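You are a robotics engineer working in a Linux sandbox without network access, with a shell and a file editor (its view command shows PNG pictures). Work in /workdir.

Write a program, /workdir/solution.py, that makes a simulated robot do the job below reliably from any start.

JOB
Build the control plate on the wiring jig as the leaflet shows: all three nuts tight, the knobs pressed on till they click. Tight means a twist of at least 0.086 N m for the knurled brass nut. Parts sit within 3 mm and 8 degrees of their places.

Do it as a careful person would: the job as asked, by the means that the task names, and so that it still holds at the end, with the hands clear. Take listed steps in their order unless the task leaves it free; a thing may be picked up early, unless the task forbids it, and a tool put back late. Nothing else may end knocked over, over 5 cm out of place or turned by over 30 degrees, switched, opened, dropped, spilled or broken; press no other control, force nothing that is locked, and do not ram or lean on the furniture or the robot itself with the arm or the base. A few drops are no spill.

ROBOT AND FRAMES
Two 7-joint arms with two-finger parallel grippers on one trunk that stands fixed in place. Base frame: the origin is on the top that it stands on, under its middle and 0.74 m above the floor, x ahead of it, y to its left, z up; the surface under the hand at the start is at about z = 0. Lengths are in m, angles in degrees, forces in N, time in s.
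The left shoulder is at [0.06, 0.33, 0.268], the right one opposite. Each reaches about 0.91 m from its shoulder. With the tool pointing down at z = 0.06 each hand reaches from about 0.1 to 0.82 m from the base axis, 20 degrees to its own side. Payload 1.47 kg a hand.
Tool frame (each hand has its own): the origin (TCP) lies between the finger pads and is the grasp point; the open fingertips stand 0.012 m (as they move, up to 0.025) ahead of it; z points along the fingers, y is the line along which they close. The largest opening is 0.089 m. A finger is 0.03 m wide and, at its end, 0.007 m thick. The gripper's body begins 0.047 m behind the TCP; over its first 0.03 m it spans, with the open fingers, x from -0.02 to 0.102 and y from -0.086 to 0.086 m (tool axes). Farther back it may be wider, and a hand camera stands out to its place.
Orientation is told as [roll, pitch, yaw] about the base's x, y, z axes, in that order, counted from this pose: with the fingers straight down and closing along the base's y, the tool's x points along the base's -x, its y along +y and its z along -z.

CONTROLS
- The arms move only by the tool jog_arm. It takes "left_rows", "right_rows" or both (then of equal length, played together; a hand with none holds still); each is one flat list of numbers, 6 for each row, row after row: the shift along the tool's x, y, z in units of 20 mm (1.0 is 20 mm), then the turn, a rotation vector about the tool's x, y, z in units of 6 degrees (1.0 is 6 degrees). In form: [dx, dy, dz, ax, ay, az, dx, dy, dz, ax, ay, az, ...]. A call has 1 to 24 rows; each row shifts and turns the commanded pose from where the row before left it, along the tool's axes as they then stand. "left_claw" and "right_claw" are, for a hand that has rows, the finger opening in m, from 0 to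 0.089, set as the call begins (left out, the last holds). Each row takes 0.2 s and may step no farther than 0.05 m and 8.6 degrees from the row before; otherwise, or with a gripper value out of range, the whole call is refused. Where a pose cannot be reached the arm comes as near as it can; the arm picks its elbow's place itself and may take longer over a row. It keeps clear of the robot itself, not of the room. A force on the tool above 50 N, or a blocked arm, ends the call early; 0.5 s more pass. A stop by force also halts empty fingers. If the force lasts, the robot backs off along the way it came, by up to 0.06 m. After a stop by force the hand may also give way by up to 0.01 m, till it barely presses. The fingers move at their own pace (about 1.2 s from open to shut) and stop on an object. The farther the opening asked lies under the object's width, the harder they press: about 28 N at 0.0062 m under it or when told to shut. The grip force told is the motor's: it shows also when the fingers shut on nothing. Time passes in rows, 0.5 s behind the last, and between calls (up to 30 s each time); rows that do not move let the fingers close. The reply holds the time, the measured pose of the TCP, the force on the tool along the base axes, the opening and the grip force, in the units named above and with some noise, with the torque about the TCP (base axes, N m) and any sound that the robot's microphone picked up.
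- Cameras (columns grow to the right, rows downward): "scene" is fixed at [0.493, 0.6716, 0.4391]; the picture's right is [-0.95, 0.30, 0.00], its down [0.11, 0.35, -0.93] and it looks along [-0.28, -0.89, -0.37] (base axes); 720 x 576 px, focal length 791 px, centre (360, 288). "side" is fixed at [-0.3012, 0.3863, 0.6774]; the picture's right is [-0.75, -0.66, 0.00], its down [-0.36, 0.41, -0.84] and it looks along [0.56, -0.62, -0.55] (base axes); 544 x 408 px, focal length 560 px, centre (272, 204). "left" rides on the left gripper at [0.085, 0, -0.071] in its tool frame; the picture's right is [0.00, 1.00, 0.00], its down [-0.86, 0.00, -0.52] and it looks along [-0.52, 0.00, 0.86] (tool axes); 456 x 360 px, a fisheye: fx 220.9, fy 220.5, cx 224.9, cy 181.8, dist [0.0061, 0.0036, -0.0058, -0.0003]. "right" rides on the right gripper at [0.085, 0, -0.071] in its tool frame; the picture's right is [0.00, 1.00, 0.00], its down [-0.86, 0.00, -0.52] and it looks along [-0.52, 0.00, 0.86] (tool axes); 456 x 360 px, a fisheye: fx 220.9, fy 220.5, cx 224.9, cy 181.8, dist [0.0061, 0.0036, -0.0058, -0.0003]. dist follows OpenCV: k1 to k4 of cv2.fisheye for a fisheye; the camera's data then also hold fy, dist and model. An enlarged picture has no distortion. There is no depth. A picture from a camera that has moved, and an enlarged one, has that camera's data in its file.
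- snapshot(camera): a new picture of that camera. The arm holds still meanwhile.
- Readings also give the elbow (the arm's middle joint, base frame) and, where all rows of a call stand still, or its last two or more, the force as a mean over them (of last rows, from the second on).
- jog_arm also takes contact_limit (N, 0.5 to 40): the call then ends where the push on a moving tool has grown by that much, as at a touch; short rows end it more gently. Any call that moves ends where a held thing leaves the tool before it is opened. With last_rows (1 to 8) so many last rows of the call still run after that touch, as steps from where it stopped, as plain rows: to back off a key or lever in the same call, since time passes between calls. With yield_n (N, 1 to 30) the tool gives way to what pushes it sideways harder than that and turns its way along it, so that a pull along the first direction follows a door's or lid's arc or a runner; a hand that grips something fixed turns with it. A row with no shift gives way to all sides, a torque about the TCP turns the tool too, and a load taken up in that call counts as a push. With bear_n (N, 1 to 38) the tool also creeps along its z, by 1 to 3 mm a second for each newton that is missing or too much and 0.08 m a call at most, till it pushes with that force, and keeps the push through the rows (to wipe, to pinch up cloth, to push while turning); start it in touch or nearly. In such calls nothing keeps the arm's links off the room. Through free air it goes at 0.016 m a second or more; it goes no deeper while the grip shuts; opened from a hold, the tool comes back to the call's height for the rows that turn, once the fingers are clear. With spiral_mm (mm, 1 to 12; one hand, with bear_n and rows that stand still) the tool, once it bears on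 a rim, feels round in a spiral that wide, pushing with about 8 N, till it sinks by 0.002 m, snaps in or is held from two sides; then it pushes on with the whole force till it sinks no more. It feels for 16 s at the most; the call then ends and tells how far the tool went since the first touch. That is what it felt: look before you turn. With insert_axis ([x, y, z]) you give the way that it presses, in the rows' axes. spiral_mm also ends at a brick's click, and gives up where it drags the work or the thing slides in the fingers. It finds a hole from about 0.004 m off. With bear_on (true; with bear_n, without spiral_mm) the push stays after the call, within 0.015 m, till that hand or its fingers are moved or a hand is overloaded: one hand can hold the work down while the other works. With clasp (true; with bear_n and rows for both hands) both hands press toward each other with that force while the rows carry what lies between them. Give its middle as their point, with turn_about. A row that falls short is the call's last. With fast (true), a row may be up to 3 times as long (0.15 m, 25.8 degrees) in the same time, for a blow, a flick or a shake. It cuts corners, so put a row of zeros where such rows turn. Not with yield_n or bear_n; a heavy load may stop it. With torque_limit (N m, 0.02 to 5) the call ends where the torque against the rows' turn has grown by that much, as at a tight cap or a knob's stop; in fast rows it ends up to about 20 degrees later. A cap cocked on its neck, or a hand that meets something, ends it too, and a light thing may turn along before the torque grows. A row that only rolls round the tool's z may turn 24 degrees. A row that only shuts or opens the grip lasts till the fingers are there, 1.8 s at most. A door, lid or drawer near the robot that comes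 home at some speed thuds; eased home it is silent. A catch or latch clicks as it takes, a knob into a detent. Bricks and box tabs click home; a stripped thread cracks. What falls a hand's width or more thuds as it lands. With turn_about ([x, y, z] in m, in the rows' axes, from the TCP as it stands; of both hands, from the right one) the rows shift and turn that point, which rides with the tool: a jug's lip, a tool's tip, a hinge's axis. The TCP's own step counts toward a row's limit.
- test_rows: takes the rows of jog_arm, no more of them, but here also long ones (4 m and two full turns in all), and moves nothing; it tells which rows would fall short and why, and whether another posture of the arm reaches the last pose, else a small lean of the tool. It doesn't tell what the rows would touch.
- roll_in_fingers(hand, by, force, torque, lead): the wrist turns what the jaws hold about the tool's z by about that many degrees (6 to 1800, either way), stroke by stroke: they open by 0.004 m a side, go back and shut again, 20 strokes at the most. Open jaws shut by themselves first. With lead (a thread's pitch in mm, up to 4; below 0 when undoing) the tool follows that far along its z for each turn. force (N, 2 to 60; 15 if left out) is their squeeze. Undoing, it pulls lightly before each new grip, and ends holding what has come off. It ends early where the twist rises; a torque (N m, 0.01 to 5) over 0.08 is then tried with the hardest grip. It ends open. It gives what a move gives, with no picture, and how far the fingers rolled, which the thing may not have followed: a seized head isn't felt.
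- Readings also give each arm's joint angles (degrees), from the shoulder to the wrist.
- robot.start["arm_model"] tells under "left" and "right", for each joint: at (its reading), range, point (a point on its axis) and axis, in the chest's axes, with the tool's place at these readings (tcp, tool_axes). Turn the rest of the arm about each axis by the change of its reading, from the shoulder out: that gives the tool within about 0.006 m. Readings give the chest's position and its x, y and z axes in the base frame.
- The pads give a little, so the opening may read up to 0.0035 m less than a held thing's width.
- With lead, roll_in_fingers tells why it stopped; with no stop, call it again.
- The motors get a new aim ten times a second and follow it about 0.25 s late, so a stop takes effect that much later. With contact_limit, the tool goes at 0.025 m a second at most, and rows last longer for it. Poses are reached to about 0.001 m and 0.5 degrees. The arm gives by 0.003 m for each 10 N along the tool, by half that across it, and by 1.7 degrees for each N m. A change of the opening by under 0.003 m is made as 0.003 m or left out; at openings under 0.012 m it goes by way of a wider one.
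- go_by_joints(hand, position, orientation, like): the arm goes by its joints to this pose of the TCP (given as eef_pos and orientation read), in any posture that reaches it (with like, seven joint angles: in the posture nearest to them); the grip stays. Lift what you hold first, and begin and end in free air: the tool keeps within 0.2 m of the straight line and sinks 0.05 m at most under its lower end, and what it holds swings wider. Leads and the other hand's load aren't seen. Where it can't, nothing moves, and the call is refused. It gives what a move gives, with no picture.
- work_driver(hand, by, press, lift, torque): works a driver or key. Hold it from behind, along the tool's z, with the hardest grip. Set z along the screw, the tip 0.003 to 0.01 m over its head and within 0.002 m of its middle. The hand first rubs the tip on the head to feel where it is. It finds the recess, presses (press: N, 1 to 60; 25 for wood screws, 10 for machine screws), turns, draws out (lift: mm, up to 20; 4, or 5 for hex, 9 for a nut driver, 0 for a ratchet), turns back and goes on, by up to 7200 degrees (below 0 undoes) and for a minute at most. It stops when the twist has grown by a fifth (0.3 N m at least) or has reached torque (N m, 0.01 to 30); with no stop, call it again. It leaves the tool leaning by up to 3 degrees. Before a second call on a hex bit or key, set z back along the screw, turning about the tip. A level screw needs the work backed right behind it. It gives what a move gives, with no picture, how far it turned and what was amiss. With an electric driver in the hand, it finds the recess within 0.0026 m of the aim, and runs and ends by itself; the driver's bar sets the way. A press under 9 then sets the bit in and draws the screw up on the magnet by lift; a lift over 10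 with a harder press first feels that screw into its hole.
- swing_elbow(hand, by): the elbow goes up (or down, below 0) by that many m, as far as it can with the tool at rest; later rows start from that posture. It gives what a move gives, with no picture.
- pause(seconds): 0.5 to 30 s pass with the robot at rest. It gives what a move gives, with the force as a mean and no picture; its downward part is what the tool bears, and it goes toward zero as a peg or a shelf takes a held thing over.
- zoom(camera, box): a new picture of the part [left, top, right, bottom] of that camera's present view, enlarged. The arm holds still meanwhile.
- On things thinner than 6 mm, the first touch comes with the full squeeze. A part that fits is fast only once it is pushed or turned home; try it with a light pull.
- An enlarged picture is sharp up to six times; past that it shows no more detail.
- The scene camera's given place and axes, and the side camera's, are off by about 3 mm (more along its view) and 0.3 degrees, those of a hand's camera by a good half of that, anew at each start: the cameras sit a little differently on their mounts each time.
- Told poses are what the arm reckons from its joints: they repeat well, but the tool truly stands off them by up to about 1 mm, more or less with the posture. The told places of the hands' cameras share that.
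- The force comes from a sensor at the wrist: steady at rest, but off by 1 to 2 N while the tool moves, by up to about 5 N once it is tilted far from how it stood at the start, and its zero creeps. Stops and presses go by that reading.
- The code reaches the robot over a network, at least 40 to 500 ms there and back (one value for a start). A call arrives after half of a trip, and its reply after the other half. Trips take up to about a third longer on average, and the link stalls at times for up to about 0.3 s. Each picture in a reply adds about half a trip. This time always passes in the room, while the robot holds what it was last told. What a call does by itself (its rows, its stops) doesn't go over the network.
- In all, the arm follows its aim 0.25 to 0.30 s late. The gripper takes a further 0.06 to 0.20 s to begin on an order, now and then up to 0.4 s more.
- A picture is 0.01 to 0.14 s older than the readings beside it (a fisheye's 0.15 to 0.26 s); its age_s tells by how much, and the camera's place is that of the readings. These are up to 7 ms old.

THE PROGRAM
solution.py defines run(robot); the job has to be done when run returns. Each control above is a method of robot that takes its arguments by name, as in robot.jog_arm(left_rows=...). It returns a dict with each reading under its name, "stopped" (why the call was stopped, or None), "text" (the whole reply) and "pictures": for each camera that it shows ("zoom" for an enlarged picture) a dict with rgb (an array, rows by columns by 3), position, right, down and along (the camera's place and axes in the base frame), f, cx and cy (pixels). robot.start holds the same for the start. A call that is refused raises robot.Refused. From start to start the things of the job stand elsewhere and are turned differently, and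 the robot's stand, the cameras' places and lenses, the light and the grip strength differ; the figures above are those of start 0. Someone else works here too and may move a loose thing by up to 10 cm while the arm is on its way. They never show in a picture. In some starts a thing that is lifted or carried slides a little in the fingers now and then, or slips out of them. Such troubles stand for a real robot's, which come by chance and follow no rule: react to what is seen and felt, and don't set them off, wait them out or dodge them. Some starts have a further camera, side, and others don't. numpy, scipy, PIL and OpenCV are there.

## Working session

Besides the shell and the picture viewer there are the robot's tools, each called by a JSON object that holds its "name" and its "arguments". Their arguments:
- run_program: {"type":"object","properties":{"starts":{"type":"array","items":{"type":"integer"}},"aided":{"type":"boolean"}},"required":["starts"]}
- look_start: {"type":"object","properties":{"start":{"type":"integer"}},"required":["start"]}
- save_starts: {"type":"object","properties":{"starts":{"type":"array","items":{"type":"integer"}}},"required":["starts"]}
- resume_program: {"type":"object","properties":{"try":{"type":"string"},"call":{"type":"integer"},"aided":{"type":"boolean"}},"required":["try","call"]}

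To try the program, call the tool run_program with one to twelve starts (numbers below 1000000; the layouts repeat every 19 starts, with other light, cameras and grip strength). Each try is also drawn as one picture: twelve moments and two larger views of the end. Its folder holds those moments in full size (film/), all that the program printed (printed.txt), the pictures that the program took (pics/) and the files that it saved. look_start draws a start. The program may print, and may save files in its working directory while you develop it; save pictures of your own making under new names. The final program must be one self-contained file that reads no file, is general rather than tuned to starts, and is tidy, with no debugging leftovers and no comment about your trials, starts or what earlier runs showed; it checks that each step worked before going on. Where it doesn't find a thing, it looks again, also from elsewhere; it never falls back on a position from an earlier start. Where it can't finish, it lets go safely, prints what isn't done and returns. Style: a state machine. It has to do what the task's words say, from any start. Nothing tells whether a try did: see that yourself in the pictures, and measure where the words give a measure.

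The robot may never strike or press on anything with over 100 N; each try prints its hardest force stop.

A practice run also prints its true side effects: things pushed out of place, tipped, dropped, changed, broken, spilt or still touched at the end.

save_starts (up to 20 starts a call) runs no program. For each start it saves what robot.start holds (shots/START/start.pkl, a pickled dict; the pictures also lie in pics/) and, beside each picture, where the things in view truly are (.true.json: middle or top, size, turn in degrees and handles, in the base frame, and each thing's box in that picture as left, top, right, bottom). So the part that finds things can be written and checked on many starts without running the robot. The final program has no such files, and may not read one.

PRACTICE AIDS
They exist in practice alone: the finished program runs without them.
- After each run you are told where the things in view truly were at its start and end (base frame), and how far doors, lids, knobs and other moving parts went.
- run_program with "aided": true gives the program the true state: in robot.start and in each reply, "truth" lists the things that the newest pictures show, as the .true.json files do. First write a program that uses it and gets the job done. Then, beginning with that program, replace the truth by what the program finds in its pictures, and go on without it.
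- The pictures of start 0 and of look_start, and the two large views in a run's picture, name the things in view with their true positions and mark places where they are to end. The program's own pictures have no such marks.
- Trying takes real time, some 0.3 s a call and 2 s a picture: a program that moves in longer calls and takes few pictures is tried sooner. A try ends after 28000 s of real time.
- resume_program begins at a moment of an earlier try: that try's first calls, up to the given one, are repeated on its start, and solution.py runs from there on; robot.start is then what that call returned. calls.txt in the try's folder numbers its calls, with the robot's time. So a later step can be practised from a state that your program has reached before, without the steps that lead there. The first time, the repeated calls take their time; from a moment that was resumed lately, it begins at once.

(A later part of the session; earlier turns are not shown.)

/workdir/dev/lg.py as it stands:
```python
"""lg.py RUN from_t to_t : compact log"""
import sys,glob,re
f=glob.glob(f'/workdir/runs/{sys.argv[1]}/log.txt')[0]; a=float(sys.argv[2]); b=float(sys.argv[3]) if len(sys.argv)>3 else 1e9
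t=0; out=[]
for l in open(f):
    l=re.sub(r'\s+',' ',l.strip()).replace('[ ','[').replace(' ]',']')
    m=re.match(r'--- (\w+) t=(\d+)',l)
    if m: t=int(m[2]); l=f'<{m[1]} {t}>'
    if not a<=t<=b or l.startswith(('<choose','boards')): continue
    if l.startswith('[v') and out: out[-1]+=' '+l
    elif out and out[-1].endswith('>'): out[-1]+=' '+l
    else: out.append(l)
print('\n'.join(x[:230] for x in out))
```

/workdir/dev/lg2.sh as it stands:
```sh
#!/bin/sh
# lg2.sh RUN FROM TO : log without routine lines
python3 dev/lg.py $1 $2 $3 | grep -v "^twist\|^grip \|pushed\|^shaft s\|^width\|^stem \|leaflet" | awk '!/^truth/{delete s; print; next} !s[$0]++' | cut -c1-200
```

{"name": "run_program", "arguments": {"starts": [105,106,107,108,109,110,111,112,113,114,115,116]}}

```text
start 105: the program ran to its end; ended at 1431 s after 1087 calls; force stops 0; side effects: none; picture: runs/067_start105/film.png
truly, at the start (base frame, m): control pot middle [0.194, -0.091, 0.017], turned 27.0 degrees; control pot middle [0.324, 0.169, 0.017], turned -66.0 degrees; control pot middle [0.365, 0.099, 0.017], turned 73.0 degrees; control plate middle [0.41, -0.035, 0.015], turned -95.0 degrees; knurled brass nut middle [0.264, -0.273, 0.024], turned 91.0 degrees; black dome knob middle [0.45, -0.214, 0.009], turned -84.0 degrees; knurled brass nut middle [0.314, -0.272, 0.024], turned 91.0 degrees; black dome knob middle [0.248, 0.021, 0.009], turned -107.0 degrees; knurled brass nut middle [0.364, -0.27, 0.024], turned 91.0 degrees; black dome knob middle [0.418, -0.345, 0.009], turned -120.0 degrees; control plate leaflet middle [0.598, -0.019, 0.133], turned -86.0 degrees; plate rest middle [0.41, -0.035, 0.007], turned -95.0 degrees; knob board middle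 [0.315, -0.3, 0.013], turned -89.0 degrees; pole piece middle [0.394, 0.296, 0.021], turned -90.0 degrees; pole piece middle [0.362, 0.296, 0.021], turned -90.0 degrees; pole piece middle [0.33, 0.296, 0.021], turned -90.0 degrees
truly, at the end (base frame, m): control pot middle [0.3, -0.07, 0.03], turned -93.0 degrees; control pot middle [0.3, -0.115, 0.03], turned -93.0 degrees; control pot middle [0.3, -0.025, 0.03], turned -92.0 degrees; control plate middle [0.305, -0.07, 0.028], turned -90.0 degrees; knurled brass nut middle [0.305, -0.025, 0.032], turned -46.0 degrees; black dome knob middle [0.305, -0.025, 0.046], turned -84.0 degrees; knurled brass nut middle [0.305, -0.07, 0.032], turned 103.0 degrees; black dome knob middle [0.305, -0.07, 0.046], turned 178.0 degrees; knurled brass nut middle [0.305, -0.115, 0.032], turned -35.0 degrees; black dome knob middle [0.305, -0.115, 0.046], turned 172.0 degrees; plate rest middle [0.41, -0.035, 0.007], turned -95.0 degrees; control plate leaflet middle [0.598, -0.019, 0.133], turned -86.0 degrees; pole piece middle [0.298, 0.296, 0.021], turned -90.0 degrees; pole piece middle [0.266, 0.296, 0.021], turned -90.0 degrees; pole piece middle [0.33, 0.296, 0.021], turned -90.0 degrees; pole piece middle [0.362, 0.296, 0.021], turned -90.0 degrees
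Trouble in approach: the pot is not at [329. 171.   7.]
Trouble in fit_plate: test drop
Trouble in fit_nut: test drop
Trouble in set_down: the left arm was stopped: stopped in row 8 (left hand): the held thing left the tool; the commanded pose is now the measured one
Trouble in set_down: the left arm was stopped: it fell short
Trouble in fit_knob: test drop
The control plate is built.

start 106: the program ran to its end; ended at 5093 s after 2875 calls; force stops 0; side effects: none; picture: runs/067_start106/film.png
truly, at the start (base frame, m): control pot middle [0.139, -0.075, 0.017], turned -179.0 degrees; control pot middle [0.255, 0.007, 0.017], turned 103.0 degrees; control pot middle [0.304, 0.178, 0.017], turned 70.0 degrees; control plate middle [0.355, -0.063, 0.015], turned -77.0 degrees; knurled brass nut middle [0.226, -0.271, 0.024], turned 90.0 degrees; black dome knob middle [0.295, -0.315, 0.023], turned 70.0 degrees; knurled brass nut middle [0.276, -0.271, 0.024], turned 90.0 degrees; black dome knob middle [0.372, 0.082, 0.009], turned 163.0 degrees; knurled brass nut middle [0.326, -0.271, 0.024], turned 90.0 degrees; black dome knob middle [0.334, -0.422, 0.009], turned 34.0 degrees; control plate leaflet middle [0.571, -0.057, 0.133], turned -92.0 degrees; plate rest middle [0.355, -0.063, 0.007], turned -77.0 degrees; knob board middle [0.276, -0.299, 0.013], turned -90.0 degrees; pole piece middle [0.344, 0.246, 0.021], turned -90.0 degrees; pole piece middle [0.312, 0.246, 0.021], turned -90.0 degrees; pole piece middle [0.28, 0.246, 0.021], turned -90.0 degrees
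truly, at the end (base frame, m): control pot middle [0.249, -0.075, 0.03], turned -92.0 degrees; control pot middle [0.249, -0.12, 0.03], turned -92.0 degrees; control pot middle [0.249, -0.165, 0.03], turned -92.0 degrees; control plate middle [0.254, -0.12, 0.028], turned -90.0 degrees; knurled brass nut middle [0.254, -0.075, 0.033], turned -10.0 degrees; black dome knob middle [0.295, -0.315, 0.023], turned 70.0 degrees; knurled brass nut middle [0.273, -0.231, 0.003], turned -94.0 degrees; black dome knob middle [0.372, 0.082, 0.009], turned 163.0 degrees; knurled brass nut middle [0.254, -0.121, 0.033], turned 147.0 degrees; black dome knob middle [0.334, -0.422, 0.009], turned 34.0 degrees; knob board middle [0.276, -0.299, 0.013], turned -90.0 degrees; plate rest middle [0.355, -0.063, 0.007], turned -77.0 degrees; control plate leaflet middle [0.571, -0.057, 0.133], turned -92.0 degrees
Trouble in fit_pot: test drop
Trouble in fit_pot: test drop
Trouble in fit_nut: test drop
Trouble in approach: there is no way to take the nut at [ 272. -231.    3.]
Trouble in approach: there is no way to take the nut at [ 272. -231.    3.]
Trouble in approach: there is no way to take the nut at [ 273. -231.    3.]
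Trouble in approach: there is no way to take the nut at [ 272. -231.    3.]
Trouble in approach: there is no way to take the nut at [ 273. -231.    3.]
Trouble in approach: there is no way to take the nut at [ 272. -231.    3.]
Trouble in approach: there is no way to take the nut at [ 273. -231.    3.]
Trouble in approach: there is no way to take the nut at [ 273. -231.    3.]
Trouble in approach: there is no way to take the nut at [ 273. -231.    3.]
Trouble in approach: there is no way to take the nut at [ 272. -231.    3.]
Trouble in approach: there is no way to take the nut at [ 273. -231.    3.]
Trouble in approach: there is no way to take the nut at [ 273. -231.    3.]
Trouble in approach: there is no way to take the nut at [ 273. -231.    3.]
Trouble in approach: there is no way to take the nut at [ 272. -231.    3.]
Trouble in approach: there is no way to take the nut at [ 273. -231.    3.]
Trouble in approach: there is no way to take the nut at [ 273. -231.    3.]
Trouble in approach: there is no way to take the nut at [ 273. -231.    3.]
Trouble in approach: there is no way to take the nut at [ 273. -231.    3.]
Trouble in approach: there is no way to take the nut at [ 273. -231.    3.]
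Trouble in approach: there is no way to take the nut at [ 273. -231.    3.]
Trouble in approach: there is no way to take the nut at [ 272. -231.    3.]
Trouble in approach: there is no way to take the nut at [ 273. -231.    3.]
Trouble in approach: there is no way to take the nut at [ 273. -231.    3.]
Trouble in approach: there is no way to take the nut at [ 272. -231.    3.]
Trouble in approach: there is no way to take the nut at [ 272. -231.    3.]
Trouble in approach: there is no way to take the nut at [ 273. -231.    3.]
Not done: 1 nuts not tight; 3 knobs not clicked

start 107: the program ran to its end; ended at 4135 s after 2522 calls; force stops 0; side effects: none; picture: runs/067_start107/film.png
truly, at the start (base frame, m): control pot middle [0.325, 0.09, 0.017], turned 7.0 degrees; control pot middle [0.383, 0.102, 0.017], turned -142.0 degrees; control pot middle [0.125, -0.127, 0.017], turned -35.0 degrees; control plate middle [0.346, -0.091, 0.015], turned -92.0 degrees; knurled brass nut middle [0.265, -0.302, 0.024], turned 118.0 degrees; black dome knob middle [0.306, -0.069, 0.009], turned -67.0 degrees; knurled brass nut middle [0.309, -0.279, 0.024], turned 118.0 degrees; black dome knob middle [0.186, -0.331, 0.009], turned -110.0 degrees; knurled brass nut middle [0.353, -0.256, 0.024], turned 118.0 degrees; black dome knob middle [0.271, -0.245, 0.009], turned -172.0 degrees; control plate leaflet middle [0.542, -0.022, 0.133], turned -89.0 degrees; plate rest middle [0.346, -0.091, 0.007], turned -92.0 degrees; knob board middle [0.322, -0.304, 0.013], turned -62.0 degrees; pole piece middle [0.344, 0.296, 0.021], turned -90.0 degrees; pole piece middle [0.312, 0.296, 0.021], turned -90.0 degrees; pole piece middle [0.28, 0.296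, 0.021], turned -90.0 degrees
truly, at the end (base frame, m): control pot middle [0.249, -0.115, 0.03], turned -90.0 degrees; control pot middle [0.25, -0.025, 0.03], turned -91.0 degrees; control pot middle [0.249, -0.07, 0.03], turned -91.0 degrees; control plate middle [0.255, -0.071, 0.028], turned -90.0 degrees; knurled brass nut middle [0.255, -0.025, 0.033], turned 1.0 degrees; black dome knob middle [0.306, -0.069, 0.009], turned -67.0 degrees; knurled brass nut middle [0.254, -0.07, 0.033], turned -163.0 degrees; black dome knob middle [0.186, -0.331, 0.009], turned -110.0 degrees; knurled brass nut middle [0.354, -0.215, 0.003], turned 56.0 degrees; black dome knob middle [0.271, -0.245, 0.009], turned -172.0 degrees; knob board middle [0.322, -0.304, 0.013], turned -62.0 degrees; plate rest middle [0.346, -0.091, 0.007], turned -92.0 degrees; control plate leaflet middle [0.542, -0.022, 0.133], turned -89.0 degrees
Trouble in fit_pot: test drop
Trouble in fit_pot: test drop
Trouble in fit_pot: test drop
Trouble in fit_nut: test drop
Trouble in approach: the nut is not at [ 346. -217.   22.]
Trouble in approach: the nut is not at [ 354. -211.   24.]
Trouble in take: the fingers do not hold the nut: they are 6.1 mm apart
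Trouble in take: the fingers do not hold the nut: they are 6.1 mm apart
Trouble in approach: the nut is not at [ 345. -217.   22.]
Trouble in take: the fingers do not hold the nut: they are 6.1 mm apart
Trouble in take: the fingers do not hold the nut: they are 6.1 mm apart
Trouble in approach: the nut is not at [ 354. -210.   24.]
Trouble in take: the fingers do not hold the nut: they are 6.1 mm apart
Trouble in approach: the nut is not at [ 354. -211.   24.]
Trouble in approach: the nut is not at [335. -32.  22.]
Trouble in approach: the nut is not at [ 354. -252.   24.]
Trouble in approach: the nut is not at [ 345. -217.   22.]
Trouble in approach: the nut is not at [ 354. -211.   24.]
Trouble in take: the fingers do not hold the nut: they are 6.1 mm apart
Trouble in choose: no nut is in sight
Trouble in take: the fingers do not hold the nut: they are 0.0 mm apart
Trouble in approach: the nut is not at [ 266. -299.   24.]
Trouble in approach: the nut is not at [ 309. -276.   24.]
Trouble in approach: the nut is not at [ 266. -299.   24.]
Trouble in take: the fingers do not hold the nut: they are 6.1 mm apart
Trouble in approach: the nut is not at [ 354. -252.   24.]
Trouble in approach: the nut is not at [ 309. -276.   24.]
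Trouble in approach: the nut is not at [ 358. -211.    8.]
Trouble in take: the fingers do not hold the nut: they are 6.1 mm apart
Trouble in approach: the nut is not at [ 307. -277.   24.]
Not done: 1 nuts not tight; 3 knobs not clicked

start 108: the program ran to its end; ended at 5199 s after 3264 calls; force stops 0; side effects: none; picture: runs/067_start108/film.png
truly, at the start (base frame, m): control pot middle [0.262, -0.067, 0.017], turned 171.0 degrees; control pot middle [0.156, 0.061, 0.017], turned 49.0 degrees; control pot middle [0.086, 0.077, 0.017], turned 72.0 degrees; control plate middle [0.32, -0.07, 0.015], turned -90.0 degrees; knurled brass nut middle [0.257, -0.226, 0.024], turned 69.0 degrees; black dome knob middle [0.113, -0.164, 0.009], turned -136.0 degrees; knurled brass nut middle [0.303, -0.245, 0.024], turned 69.0 degrees; black dome knob middle [0.37, -0.082, 0.009], turned -3.0 degrees; knurled brass nut middle [0.35, -0.263, 0.024], turned 69.0 degrees; black dome knob middle [0.253, -0.131, 0.009], turned 122.0 degrees; control plate leaflet middle [0.521, -0.08, 0.133], turned -88.0 degrees; plate rest middle [0.32, -0.07, 0.007], turned -90.0 degrees; knob board middle [0.293, -0.271, 0.013], turned -111.0 degrees
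truly, at the end (base frame, m): control pot middle [0.199, -0.115, 0.03], turned -93.0 degrees; control pot middle [0.2, -0.07, 0.03], turned -94.0 degrees; control pot middle [0.2, -0.025, 0.03], turned -93.0 degrees; control plate middle [0.205, -0.07, 0.028], turned -90.0 degrees; knurled brass nut middle [0.205, -0.026, 0.032], turned -107.0 degrees; black dome knob middle [0.136, -0.299, 0.009], turned -123.0 degrees; knurled brass nut middle [0.205, -0.071, 0.033], turned 125.0 degrees; black dome knob middle [0.205, -0.071, 0.046], turned -18.0 degrees; knurled brass nut middle [0.204, -0.116, 0.033], turned -70.0 degrees; black dome knob middle [0.205, -0.026, 0.046], turned 1.0 degrees; plate rest middle [0.321, -0.07, 0.007], turned -91.0 degrees; knob board middle [0.293, -0.271, 0.013], turned -111.0 degrees; control plate leaflet middle [0.521, -0.08, 0.133], turned -88.0 degrees
Trouble in fit_pot: test drop
Trouble in fit_nut: test drop
Trouble in fit_nut: test drop
Trouble in fit_knob: test drop
Trouble in fit_knob: the left arm was stopped: stopped in row 6 (left hand): the held thing left the tool; the commanded pose is now the measured one
Trouble in approach: there is no way to take the knob at [ 136. -299.    9.]
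Trouble in approach: there is no way to take the knob at [ 136. -299.    9.]
Trouble in approach: there is no way to take the knob at [ 136. -299.    9.]
Trouble in approach: there is no way to take the knob at [ 136. -299.    9.]
Trouble in approach: there is no way to take the knob at [ 136. -299.    9.]
Trouble in approach: there is no way to take the knob at [ 136. -299.    9.]
Trouble in approach: there is no way to take the knob at [ 136. -299.    9.]
Trouble in approach: there is no way to take the knob at [ 136. -299.    9.]
Trouble in approach: there is no way to take the knob at [ 136. -299.    9.]
Trouble in approach: there is no way to take the knob at [ 136. -299.    9.]
Trouble in approach: there is no way to take the knob at [ 136. -299.    9.]
Trouble in approach: there is no way to take the knob at [ 136. -299.    9.]
Trouble in approach: there is no way to take the knob at [ 137. -299.    9.]
Trouble in approach: there is no way to take the knob at [ 136. -299.    9.]
Trouble in approach: there is no way to take the knob at [ 136. -299.    9.]
Trouble in approach: there is no way to take the knob at [ 136. -299.    9.]
Trouble in approach: there is no way to take the knob at [ 136. -299.    9.]
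Trouble in approach: there is no way to take the knob at [ 136. -299.    9.]
Trouble in approach: there is no way to take the knob at [ 136. -299.    9.]
Trouble in approach: there is no way to take the knob at [ 136. -299.    9.]
Trouble in approach: there is no way to take the knob at [ 136. -299.    9.]
Trouble in approach: there is no way to take the knob at [ 136. -299.    9.]
Trouble in approach: there is no way to take the knob at [ 136. -299.    9.]
Trouble in approach: there is no way to take the knob at [ 136. -299.    9.]
Not done: 1 knobs not clicked

start 109: the program ran to its end; ended at 1843 s after 1174 calls; force stops 0; side effects: none; picture: runs/067_start109/film.png
truly, at the start (base frame, m): control pot middle [0.392, 0.105, 0.017], turned -90.0 degrees; control pot middle [0.229, -0.143, 0.017], turned 153.0 degrees; control pot middle [0.241, 0.186, 0.017], turned 141.0 degrees; control plate middle [0.418, -0.083, 0.015], turned -88.0 degrees; knurled brass nut middle [0.23, -0.295, 0.024], turned 94.0 degrees; black dome knob middle [0.499, -0.182, 0.009], turned 41.0 degrees; knurled brass nut middle [0.279, -0.292, 0.024], turned 94.0 degrees; black dome knob middle [0.493, -0.089, 0.009], turned 3.0 degrees; knurled brass nut middle [0.329, -0.288, 0.024], turned 94.0 degrees; black dome knob middle [0.45, -0.315, 0.009], turned 112.0 degrees; control plate leaflet middle [0.628, -0.061, 0.133], turned -89.0 degrees; plate rest middle [0.418, -0.083, 0.007], turned -88.0 degrees; knob board middle [0.281, -0.319, 0.013], turned -86.0 degrees; pole piece middle [0.394, 0.296, 0.021], turned -90.0 degrees; pole piece middle [0.362, 0.296, 0.021], turned -90.0 degrees
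truly, at the end (base frame, m): control pot middle [0.3, -0.115, 0.03], turned -92.0 degrees; control pot middle [0.301, -0.07, 0.03], turned -91.0 degrees; control pot middle [0.301, -0.025, 0.03], turned -91.0 degrees; control plate middle [0.306, -0.071, 0.028], turned -90.0 degrees; knurled brass nut middle [0.305, -0.115, 0.032], turned 126.0 degrees; black dome knob middle [0.306, -0.025, 0.046], turned 34.0 degrees; knurled brass nut middle [0.306, -0.025, 0.032], turned -25.0 degrees; black dome knob middle [0.306, -0.07, 0.046], turned 3.0 degrees; knurled brass nut middle [0.306, -0.07, 0.032], turned 106.0 degrees; black dome knob middle [0.305, -0.115, 0.046], turned -66.0 degrees; plate rest middle [0.418, -0.083, 0.007], turned -88.0 degrees; pole piece middle [0.298, 0.296, 0.021], turned -90.0 degrees; pole piece middle [0.266, 0.296, 0.021], turned -90.0 degrees; pole piece middle [0.33, 0.296, 0.021], turned -90.0 degrees; control plate leaflet middle [0.628, -0.061, 0.133], turned -89.0 degrees; pole piece middle [0.362, 0.296, 0.021], turned -90.0 degrees
Trouble in approach: the pot is not at [398. 105.   7.]
Trouble in fit_pot: test drop
Trouble in fit_pot: test drop
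Trouble in fit_nut: test drop
Trouble in fit_knob: test drop
The control plate is built.

start 110: the program ran to its end; ended at 3489 s after 2436 calls; force stops 0; side effects: none; picture: runs/067_start110/film.png
truly, at the start (base frame, m): control pot middle [0.316, 0.084, 0.017], turned -82.0 degrees; control pot middle [0.092, 0.018, 0.017], turned 70.0 degrees; control pot middle [0.33, 0.175, 0.017], turned 27.0 degrees; control plate middle [0.381, -0.039, 0.015], turned -82.0 degrees; knurled brass nut middle [0.217, -0.306, 0.024], turned 94.0 degrees; black dome knob middle [0.378, -0.039, 0.026], turned 160.0 degrees; knurled brass nut middle [0.267, -0.303, 0.024], turned 94.0 degrees; black dome knob middle [0.124, -0.217, 0.009], turned 147.0 degrees; knurled brass nut middle [0.317, -0.3, 0.024], turned 94.0 degrees; black dome knob middle [0.407, -0.269, 0.009], turned -127.0 degrees; control plate leaflet middle [0.541, -0.038, 0.133], turned -89.0 degrees; knob board middle [0.269, -0.331, 0.013], turned -86.0 degrees; plate rest middle [0.381, -0.039, 0.007], turned -82.0 degrees; pole piece middle [0.344, 0.246, 0.021], turned -90.0 degrees; pole piece middle [0.312, 0.246, 0.021], turned -90.0 degrees; pole piece middle [0.28, 0.246, 0.021], turned -90.0 degrees
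truly, at the end (base frame, m): control pot middle [0.249, -0.12, 0.03], turned -94.0 degrees; control pot middle [0.249, -0.165, 0.03], turned -93.0 degrees; control pot middle [0.25, -0.075, 0.03], turned -94.0 degrees; control plate middle [0.255, -0.12, 0.028], turned -90.0 degrees; knurled brass nut middle [0.254, -0.166, 0.032], turned -9.0 degrees; black dome knob middle [0.254, -0.121, 0.046], turned -103.0 degrees; knurled brass nut middle [0.254, -0.121, 0.032], turned 72.0 degrees; black dome knob middle [0.254, -0.166, 0.046], turned -18.0 degrees; knurled brass nut middle [0.255, -0.076, 0.032], turned -29.0 degrees; black dome knob middle [0.255, -0.076, 0.046], turned -97.0 degrees; plate rest middle [0.381, -0.039, 0.007], turned -82.0 degrees; control plate leaflet middle [0.541, -0.038, 0.133], turned -89.0 degrees; pole piece middle [0.28, 0.246, 0.021], turned -90.0 degrees; pole piece middle [0.312, 0.246, 0.021], turned -90.0 degrees; pole piece middle [0.248, 0.246, 0.021], turned -90.0 degrees; pole piece middle [0.344, 0.246, 0.021], turned -90.0 degrees
Trouble in approach: the pot is not at [328. 179.   7.]
Trouble in fit_pot: test drop
Trouble in fit_plate: test drop
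Trouble in fit_plate: the left arm was stopped: stopped in row 4 (left hand): the held thing left the tool; the commanded pose is now the measured one
Trouble in take: the fingers met something 12 mm above the grasp
Trouble in take: the fingers met something 12 mm above the grasp
Trouble in take: the fingers met something 12 mm above the grasp
Trouble in take: the fingers met something 12 mm above the grasp
Trouble in take: the fingers met something 12 mm above the grasp
Trouble in take: the fingers met something 12 mm above the grasp
Trouble in take: the fingers met something 12 mm above the grasp
Trouble in fit_knob: the left arm was stopped: stopped in row 8 (left hand): the held thing left the tool; the commanded pose is now the measured one
Trouble in fit_knob: test drop
Trouble in set_down: there is no place to put the knob
The control plate is built.

start 111: the program ran to its end; ended at 2364 s after 1237 calls; force stops 0; side effects: none; picture: runs/067_start111/film.png
truly, at the start (base frame, m): control pot middle [0.247, -0.045, 0.017], turned 133.0 degrees; control pot middle [0.25, 0.14, 0.017], turned -149.0 degrees; control pot middle [0.468, 0.052, 0.017], turned 97.0 degrees; control plate middle [0.397, -0.038, 0.015], turned -94.0 degrees; knurled brass nut middle [0.336, -0.25, 0.024], turned 62.0 degrees; black dome knob middle [0.33, -0.184, 0.009], turned -59.0 degrees; knurled brass nut middle [0.38, -0.273, 0.024], turned 62.0 degrees; black dome knob middle [0.35, -0.405, 0.009], turned -28.0 degrees; knurled brass nut middle [0.424, -0.296, 0.024], turned 62.0 degrees; black dome knob middle [0.274, -0.181, 0.009], turned 86.0 degrees; control plate leaflet middle [0.619, -0.07, 0.133], turned -90.0 degrees; plate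 rest middle [0.397, -0.037, 0.007], turned -94.0 degrees; knob board middle [0.367, -0.298, 0.013], turned -118.0 degrees; pole piece middle [0.394, 0.296, 0.021], turned -90.0 degrees; pole piece middle [0.362, 0.296, 0.021], turned -90.0 degrees; pole piece middle [0.33, 0.296, 0.021], turned -90.0 degrees
truly, at the end (base frame, m): control pot middle [0.3, -0.07, 0.03], turned -91.0 degrees; control pot middle [0.299, -0.025, 0.03], turned -89.0 degrees; control pot middle [0.299, -0.114, 0.03], turned -90.0 degrees; control plate middle [0.305, -0.07, 0.028], turned -90.0 degrees; knurled brass nut middle [0.305, -0.07, 0.032], turned 47.0 degrees; black dome knob middle [0.304, -0.025, 0.046], turned -58.0 degrees; knurled brass nut middle [0.304, -0.025, 0.032], turned -89.0 degrees; black dome knob middle [0.304, -0.114, 0.046], turned 49.0 degrees; knurled brass nut middle [0.304, -0.114, 0.032], turned 18.0 degrees; black dome knob middle [0.305, -0.07, 0.046], turned 142.0 degrees; plate rest middle [0.397, -0.037, 0.007], turned -94.0 degrees; control plate leaflet middle [0.619, -0.07, 0.133], turned -90.0 degrees; pole piece middle [0.298, 0.296, 0.021], turned -90.0 degrees; pole piece middle [0.266, 0.296, 0.021], turned -90.0 degrees; pole piece middle [0.33, 0.296, 0.021], turned -90.0 degrees; pole piece middle [0.362, 0.296, 0.021], turned -90.0 degrees
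Trouble in fit_pot: test drop
Trouble in fit_nut: test drop
Trouble in fit_knob: test drop
The control plate is built.

start 112: the program ran to its end; ended at 2678 s after 1868 calls; force stops 0; side effects: none; picture: runs/067_start112/film.png
truly, at the start (base frame, m): control pot middle [0.213, -0.063, 0.017], turned -68.0 degrees; control pot middle [0.403, 0.226, 0.017], turned 134.0 degrees; control pot middle [0.226, -0.114, 0.017], turned -1.0 degrees; control plate middle [0.429, -0.049, 0.015], turned -88.0 degrees; knurled brass nut middle [0.367, -0.208, 0.024], turned 83.0 degrees; black dome knob middle [0.437, -0.269, 0.023], turned -95.0 degrees; knurled brass nut middle [0.416, -0.214, 0.024], turned 83.0 degrees; black dome knob middle [0.496, -0.064, 0.009], turned -135.0 degrees; knurled brass nut middle [0.466, -0.22, 0.024], turned 83.0 degrees; black dome knob middle [0.164, -0.119, 0.009], turned 29.0 degrees; control plate leaflet middle [0.619, -0.07, 0.133], turned -90.0 degrees; plate rest middle [0.429, -0.049, 0.007], turned -88.0 degrees; knob board middle [0.413, -0.242, 0.013], turned -97.0 degrees; pole piece middle [0.394, 0.296, 0.021], turned -90.0 degrees; pole piece middle [0.362, 0.296, 0.021], turned -90.0 degrees; pole piece middle [0.33, 0.296, 0.021], turned -90.0 degrees
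truly, at the end (base frame, m): control pot middle [0.3, -0.025, 0.03], turned -92.0 degrees; control pot middle [0.299, -0.114, 0.03], turned -91.0 degrees; control pot middle [0.299, -0.07, 0.03], turned -91.0 degrees; control plate middle [0.305, -0.07, 0.028], turned -90.0 degrees; knurled brass nut middle [0.305, -0.025, 0.032], turned 128.0 degrees; black dome knob middle [0.304, -0.115, 0.046], turned -72.0 degrees; knurled brass nut middle [0.304, -0.07, 0.032], turned 36.0 degrees; black dome knob middle [0.305, -0.025, 0.046], turned 2.0 degrees; knurled brass nut middle [0.304, -0.115, 0.032], turned -55.0 degrees; black dome knob middle [0.304, -0.07, 0.046], turned 64.0 degrees; plate rest middle [0.429, -0.049, 0.007], turned -88.0 degrees; knob board middle [0.413, -0.242, 0.013], turned -97.0 degrees; control plate leaflet middle [0.619, -0.07, 0.133], turned -90.0 degrees; pole piece middle [0.298, 0.296, 0.021], turned -90.0 degrees; pole piece middle [0.266, 0.296, 0.021], turned -90.0 degrees; pole piece middle [0.33, 0.296, 0.021], turned -90.0 degrees
Trouble in fit_pot: test drop
Trouble in fit_pot: test drop
Trouble in set_down: the left arm was stopped: stopped in row 5 (left hand): the held thing left the tool; the commanded pose is now the measured one
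Trouble in fit_pot: test drop
Trouble in fit_nut: test drop
Trouble in set_down: the left arm was stopped: stopped in row 12 (left hand): the held thing left the tool; the commanded pose is now the measured one
Trouble in fit_nut: test drop
Trouble in fit_knob: test drop
Trouble in fit_knob: test drop
Trouble in fit_knob: the left arm was stopped: stopped in row 7 (left hand): the held thing left the tool; the commanded pose is now the measured one
Trouble in set_down: the left arm was stopped: stopped in row 18 (left hand): the held thing left the tool; the commanded pose is now the measured one
The control plate is built.

start 113: the program ran to its end; ended at 2853 s after 1723 calls; force stops 0; side effects: none; picture: runs/067_start113/film.png
truly, at the start (base frame, m): control pot middle [0.318, 0.058, 0.017], turned -112.0 degrees; control pot middle [0.267, 0.19, 0.017], turned -52.0 degrees; control pot middle [0.445, 0.164, 0.017], turned 84.0 degrees; control plate middle [0.385, -0.06, 0.015], turned -86.0 degrees; knurled brass nut middle [0.168, -0.239, 0.024], turned 93.0 degrees; black dome knob middle [0.288, -0.308, 0.023], turned 55.0 degrees; knurled brass nut middle [0.218, -0.236, 0.024], turned 93.0 degrees; black dome knob middle [0.432, -0.23, 0.009], turned -106.0 degrees; knurled brass nut middle [0.268, -0.234, 0.024], turned 93.0 degrees; black dome knob middle [0.498, 0.002, 0.009], turned 111.0 degrees; control plate leaflet middle [0.619, -0.07, 0.133], turned -90.0 degrees; plate rest middle [0.385, -0.06, 0.007], turned -86.0 degrees; pole piece middle [0.394, 0.296, 0.021], turned -90.0 degrees; pole piece middle [0.362, 0.296, 0.021], turned -90.0 degrees; pole piece middle [0.33, 0.296, 0.021], turned -90.0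 degrees; pole piece middle [0.298, 0.296, 0.021], turned -90.0 degrees
truly, at the end (base frame, m): control pot middle [0.3, -0.07, 0.03], turned -90.0 degrees; control pot middle [0.301, -0.025, 0.03], turned -90.0 degrees; control pot middle [0.299, -0.115, 0.03], turned -91.0 degrees; control plate middle [0.305, -0.071, 0.028], turned -90.0 degrees; knurled brass nut middle [0.304, -0.115, 0.032], turned -43.0 degrees; black dome knob middle [0.306, -0.025, 0.046], turned 71.0 degrees; knurled brass nut middle [0.306, -0.025, 0.032], turned 11.0 degrees; black dome knob middle [0.305, -0.07, 0.046], turned -106.0 degrees; knurled brass nut middle [0.305, -0.07, 0.032], turned -159.0 degrees; black dome knob middle [0.304, -0.115, 0.046], turned -41.0 degrees; plate rest middle [0.385, -0.059, 0.007], turned -86.0 degrees; knob board middle [0.22, -0.264, 0.013], turned -87.0 degrees; control plate leaflet middle [0.619, -0.07, 0.133], turned -90.0 degrees; pole piece middle [0.298, 0.296, 0.021], turned -90.0 degrees; pole piece middle [0.266, 0.296, 0.021], turned -90.0 degrees; pole piece middle [0.33, 0.296, 0.021], turned -90.0 degrees
Trouble in fit_pot: test drop
Trouble in take: the fingers met something 5 mm above the grasp
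Trouble in take: the fingers met something 4 mm above the grasp
Trouble in fit_plate: test drop
Trouble in fit_nut: test drop
Trouble in fit_nut: test drop
Trouble in fit_knob: test drop
Trouble in fit_knob: test drop
The control plate is built.

start 114: the program ran to its end; ended at 2192 s after 1541 calls; force stops 0; side effects: none; picture: runs/067_start114/film.png
truly, at the start (base frame, m): control pot middle [0.162, -0.144, 0.017], turned 150.0 degrees; control pot middle [0.438, 0.035, 0.017], turned 178.0 degrees; control pot middle [0.362, 0.151, 0.017], turned 81.0 degrees; control plate middle [0.387, -0.115, 0.015], turned -85.0 degrees; knurled brass nut middle [0.18, -0.25, 0.024], turned 91.0 degrees; black dome knob middle [0.416, -0.124, 0.009], turned -134.0 degrees; knurled brass nut middle [0.229, -0.249, 0.024], turned 91.0 degrees; black dome knob middle [0.46, -0.348, 0.009], turned -23.0 degrees; knurled brass nut middle [0.279, -0.249, 0.024], turned 91.0 degrees; black dome knob middle [0.18, -0.089, 0.009], turned 29.0 degrees; knob board middle [0.23, -0.277, 0.013], turned -89.0 degrees; control plate leaflet middle [0.603, -0.174, 0.133], turned -88.0 degrees; plate rest middle [0.387, -0.115, 0.007], turned -85.0 degrees; pole piece middle [0.394, 0.296, 0.021], turned -90.0 degrees; pole piece middle [0.362, 0.296, 0.021], turned -90.0 degrees; pole piece middle [0.33, 0.296, 0.021], turned -90.0 degrees
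truly, at the end (base frame, m): control pot middle [0.299, -0.025, 0.03], turned -92.0 degrees; control pot middle [0.298, -0.07, 0.03], turned -92.0 degrees; control pot middle [0.298, -0.115, 0.03], turned -93.0 degrees; control plate middle [0.304, -0.071, 0.028], turned -90.0 degrees; knurled brass nut middle [0.303, -0.115, 0.032], turned -29.0 degrees; black dome knob middle [0.303, -0.071, 0.046], turned -59.0 degrees; knurled brass nut middle [0.304, -0.025, 0.032], turned -52.0 degrees; black dome knob middle [0.303, -0.115, 0.046], turned 64.0 degrees; knurled brass nut middle [0.303, -0.071, 0.032], turned 107.0 degrees; black dome knob middle [0.304, -0.025, 0.046], turned -93.0 degrees; plate rest middle [0.387, -0.115, 0.007], turned -85.0 degrees; pole piece middle [0.298, 0.296, 0.021], turned -90.0 degrees; pole piece middle [0.266, 0.296, 0.021], turned -90.0 degrees; pole piece middle [0.33, 0.296, 0.021], turned -90.0 degrees; knob board middle [0.23, -0.277, 0.013], turned -89.0 degrees; pole piece middle [0.362, 0.296, 0.021], turned -90.0 degrees
Trouble in fit_pot: test drop
Trouble in approach: the pot is not at [419.  60.   7.]
Trouble in fit_pot: test drop
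Trouble in fit_nut: test drop
Trouble in set_down: the left arm was stopped: it fell short
Trouble in fit_knob: test drop
The control plate is built.

start 115: the program ran to its end; ended at 1733 s after 1330 calls; force stops 0; side effects: none; picture: runs/067_start115/film.png
truly, at the start (base frame, m): control pot middle [0.378, 0.194, 0.017], turned 52.0 degrees; control pot middle [0.274, 0.169, 0.017], turned 87.0 degrees; control pot middle [0.104, 0.114, 0.017], turned -168.0 degrees; control plate middle [0.4, -0.093, 0.015], turned -82.0 degrees; knurled brass nut middle [0.178, -0.247, 0.024], turned 87.0 degrees; black dome knob middle [0.227, -0.285, 0.023], turned -147.0 degrees; knurled brass nut middle [0.228, -0.25, 0.024], turned 87.0 degrees; black dome knob middle [0.428, 0.036, 0.009], turned 29.0 degrees; knurled brass nut middle [0.278, -0.252, 0.024], turned 87.0 degrees; black dome knob middle [0.246, -0.135, 0.009], turned 102.0 degrees; control plate leaflet middle [0.61, -0.045, 0.133], turned -94.0 degrees; knob board middle [0.226, -0.278, 0.013], turned -93.0 degrees; plate rest middle [0.4, -0.093, 0.007], turned -82.0 degrees
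truly, at the end (base frame, m): control pot middle [0.3, -0.115, 0.03], turned -93.0 degrees; control pot middle [0.3, -0.07, 0.03], turned -92.0 degrees; control pot middle [0.3, -0.025, 0.03], turned -92.0 degrees; control plate middle [0.305, -0.071, 0.028], turned -89.0 degrees; knurled brass nut middle [0.305, -0.116, 0.032], turned 102.0 degrees; black dome knob middle [0.305, -0.026, 0.046], turned -72.0 degrees; knurled brass nut middle [0.305, -0.026, 0.032], turned 42.0 degrees; black dome knob middle [0.305, -0.116, 0.046], turned -107.0 degrees; knurled brass nut middle [0.305, -0.07, 0.032], turned 97.0 degrees; black dome knob middle [0.305, -0.07, 0.046], turned -164.0 degrees; plate rest middle [0.4, -0.093, 0.007], turned -82.0 degrees; control plate leaflet middle [0.61, -0.045, 0.133], turned -94.0 degrees; pole piece middle [0.298, 0.296, 0.021], turned -90.0 degrees; pole piece middle [0.266, 0.296, 0.021], turned -90.0 degrees; pole piece middle [0.33, 0.296, 0.021], turned -90.0 degrees; knob board middle [0.226, -0.278, 0.013], turned -93.0 degrees
Trouble in approach: the pot is not at [270. 168.   7.]
Trouble in fit_pot: test drop
Trouble in fit_nut: test drop
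Trouble in fit_nut: test drop
Trouble in set_down: the left arm was stopped: it fell short
Trouble in fit_knob: test drop
The control plate is built.

start 116: the program ran to its end; ended at 2342 s after 1472 calls; force stops 0; side effects: none; picture: runs/067_start116/film.png
truly, at the start (base frame, m): control pot middle [0.189, 0.064, 0.017], turned 96.0 degrees; control pot middle [0.28, 0.113, 0.017], turned -38.0 degrees; control pot middle [0.351, 0.098, 0.017], turned 17.0 degrees; control plate middle [0.401, -0.08, 0.015], turned -97.0 degrees; knurled brass nut middle [0.21, -0.218, 0.024], turned 62.0 degrees; black dome knob middle [0.415, -0.391, 0.009], turned 142.0 degrees; knurled brass nut middle [0.254, -0.242, 0.024], turned 62.0 degrees; black dome knob middle [0.168, -0.081, 0.009], turned -66.0 degrees; knurled brass nut middle [0.297, -0.266, 0.024], turned 62.0 degrees; black dome knob middle [0.422, 0.011, 0.009], turned 149.0 degrees; control plate leaflet middle [0.583, -0.059, 0.133], turned -91.0 degrees; plate rest middle [0.401, -0.08, 0.007], turned -97.0 degrees; pole piece middle [0.394, 0.296, 0.021], turned -90.0 degrees; pole piece middle [0.362, 0.296, 0.021], turned -90.0 degrees; pole piece middle [0.33, 0.296, 0.021], turned -90.0 degrees; pole piece middle [0.298, 0.296, 0.021], turned -90.0 degrees
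truly, at the end (base frame, m): control pot middle [0.3, -0.025, 0.03], turned -93.0 degrees; control pot middle [0.301, -0.07, 0.03], turned -93.0 degrees; control pot middle [0.301, -0.115, 0.03], turned -93.0 degrees; control plate middle [0.305, -0.07, 0.028], turned -88.0 degrees; knurled brass nut middle [0.306, -0.115, 0.032], turned 154.0 degrees; black dome knob middle [0.306, -0.115, 0.046], turned 159.0 degrees; knurled brass nut middle [0.306, -0.07, 0.032], turned 56.0 degrees; black dome knob middle [0.306, -0.07, 0.046], turned -52.0 degrees; knurled brass nut middle [0.305, -0.025, 0.032], turned 79.0 degrees; black dome knob middle [0.305, -0.025, 0.046], turned -25.0 degrees; plate rest middle [0.4, -0.08, 0.007], turned -97.0 degrees; control plate leaflet middle [0.583, -0.059, 0.133], turned -91.0 degrees; knob board middle [0.24, -0.267, 0.013], turned -118.0 degrees; pole piece middle [0.298, 0.296, 0.021], turned -90.0 degrees; pole piece middle [0.266, 0.296, 0.021], turned -90.0 degrees; pole piece middle [0.33, 0.296, 0.021], turned -90.0 degrees
Trouble in fit_pot: test drop
Trouble in fit_pot: test drop
Trouble in fit_nut: test drop
Trouble in fit_nut: test drop
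Trouble in fit_nut: the pot's stem is not in sight
Trouble in fit_knob: test drop
Trouble in straighten: the left arm was stopped: it fell short
The control plate is built.
```

```bash
cd /workdir; for r in 106 107 108; do grep -h "^--- recover" runs/067_start$r/log.txt | head -14 | tr '\n' ' ' | sed 's/--- recover//g; s/\[[^]]*\]//g'; echo; done; sh dev/lg2.sh 067_start107 0 99999 | grep -A70 "DROP ('nut'" | cut -c1-170 | grep -v "^knob\|posture\|rest \[\|^seated\|shaft s" | head -60
```

```text
 t=214   t=352   t=568   t=784   t=1226   t=1379   t=1537   t=1691   t=1850   t=2000   t=2159   t=2309   t=2467   t=2614  
 t=116   t=283   t=542   t=782   t=898   t=1005   t=1142   t=1272   t=1398   t=1533   t=1669   t=1783   t=1925   t=2041  
 t=148   t=547   t=869   t=1172   t=1631   t=1748   t=1993   t=2134   t=2272   t=2412   t=2549   t=2687   t=2824   t=2960  
<fit_nut 777> DROP ('nut', 0) at [339.4 -228. 62.] row 3/16
TROUBLE in fit_nut: test drop
nut upright 0 [353.2 -208.8 24.] yaw 0 floor 21 s0.77
nut upright 0 [264.3 -301.4 24.] yaw 0 floor 21 s0.86
nut upright 0 [308.7 -278.2 24.] yaw 0 floor 21 s0.81
<approach 874> grasp left nut [353.2 -208.8 47.6] yaw 15 tilt 0 open 25.664828809706226 cost 0.0 slide None
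look nut lean 48 to 176 [345.5 -216.9 22.] moved [-7.7 -8.1 -2.] yaw 178 floor 14 s0.61 [v037]
grasp left nut [345.5 -216.9 45.6] yaw 416 tilt 0 open 25.912443639722294 cost 10.1 slide None
look nut lean 93 to 63 [346.8 -226.5 28.7] moved [1.3 -9.5 6.7] yaw -117 floor 21 s0.43 [v038]
TROUBLE in approach: the nut is not at [346. -217. 22.]
nut upright 0 [354. -210.8 24.] yaw 0 floor 21 s0.72
nut upright 0 [264.6 -301.5 24.] yaw 0 floor 21 s0.84
nut upright 0 [309. -278.3 24.] yaw 0 floor 21 s0.78
<approach 989> grasp left nut [354. -210.8 47.6] yaw 15 tilt 0 open 25.664828809706226 cost 0.0 slide None
look nut lean 0 to 0 [344.6 -217. 24.] moved [-9.4 -6.3 0.] yaw 0 floor 21 s0.50 [v042]
TROUBLE in approach: the nut is not at [354. -211. 24.]
nut upright 0 [264.3 -301.4 24.] yaw 0 floor 21 s0.88
nut upright 0 [349.8 -210.8 24.] yaw 0 floor 21 s0.29
nut upright 0 [308.7 -278.3 24.] yaw 0 floor 21 s0.82
<approach 1094> grasp left nut [349.8 -210.8 47.6] yaw 15 tilt 0 open 25.664828809706226 cost 0.0 slide None
look nut lean 95 to 19 [340.6 -218.4 28.6] moved [-9.2 -7.6 4.6] yaw -161 floor 21 s0.58 [v046]
grasp left nut [331.1 -221.7 52.2] yaw 19 tilt 0 open 25.665060057745784 cost 4.0 slide None
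look nut lean 0 to 0 [342.1 -219.1 24.] moved [1.5 -0.7 -4.6] yaw 0 floor 21 s0.52 [v047]
grasp left nut [342.1 -219.1 47.6] yaw 30 tilt 0 open 25.664828809706236 cost 0.0 slide None
<take 1131> at grasp off [0.5 0.1 -0.3]
TROUBLE in take: the fingers do not hold the nut: they are 6.1 mm apart
nut upright 0 [354.2 -210.4 24.] yaw 0 floor 21 s0.43
nut upright 0 [264.8 -301.3 24.] yaw 0 floor 21 s0.86
nut upright 0 [309.1 -278.1 24.] yaw 0 floor 21 s0.78
<approach 1230> grasp left nut [354.2 -210.4 47.6] yaw 15 tilt 0 open 25.664828809706226 cost 0.0 slide None
look nut lean 29 to -166 [344.9 -216.5 21.1] moved [-9.3 -6.1 -2.9] yaw -166 floor 14 s0.67 [v051]
grasp left nut [348.4 -214.6 44.7] yaw 29 tilt 0 open 26.374907481940614 cost 11.0 slide None
<take 1258> at grasp off [-0.2 0.5 -0.2]
TROUBLE in take: the fingers do not hold the nut: they are 6.1 mm apart
```

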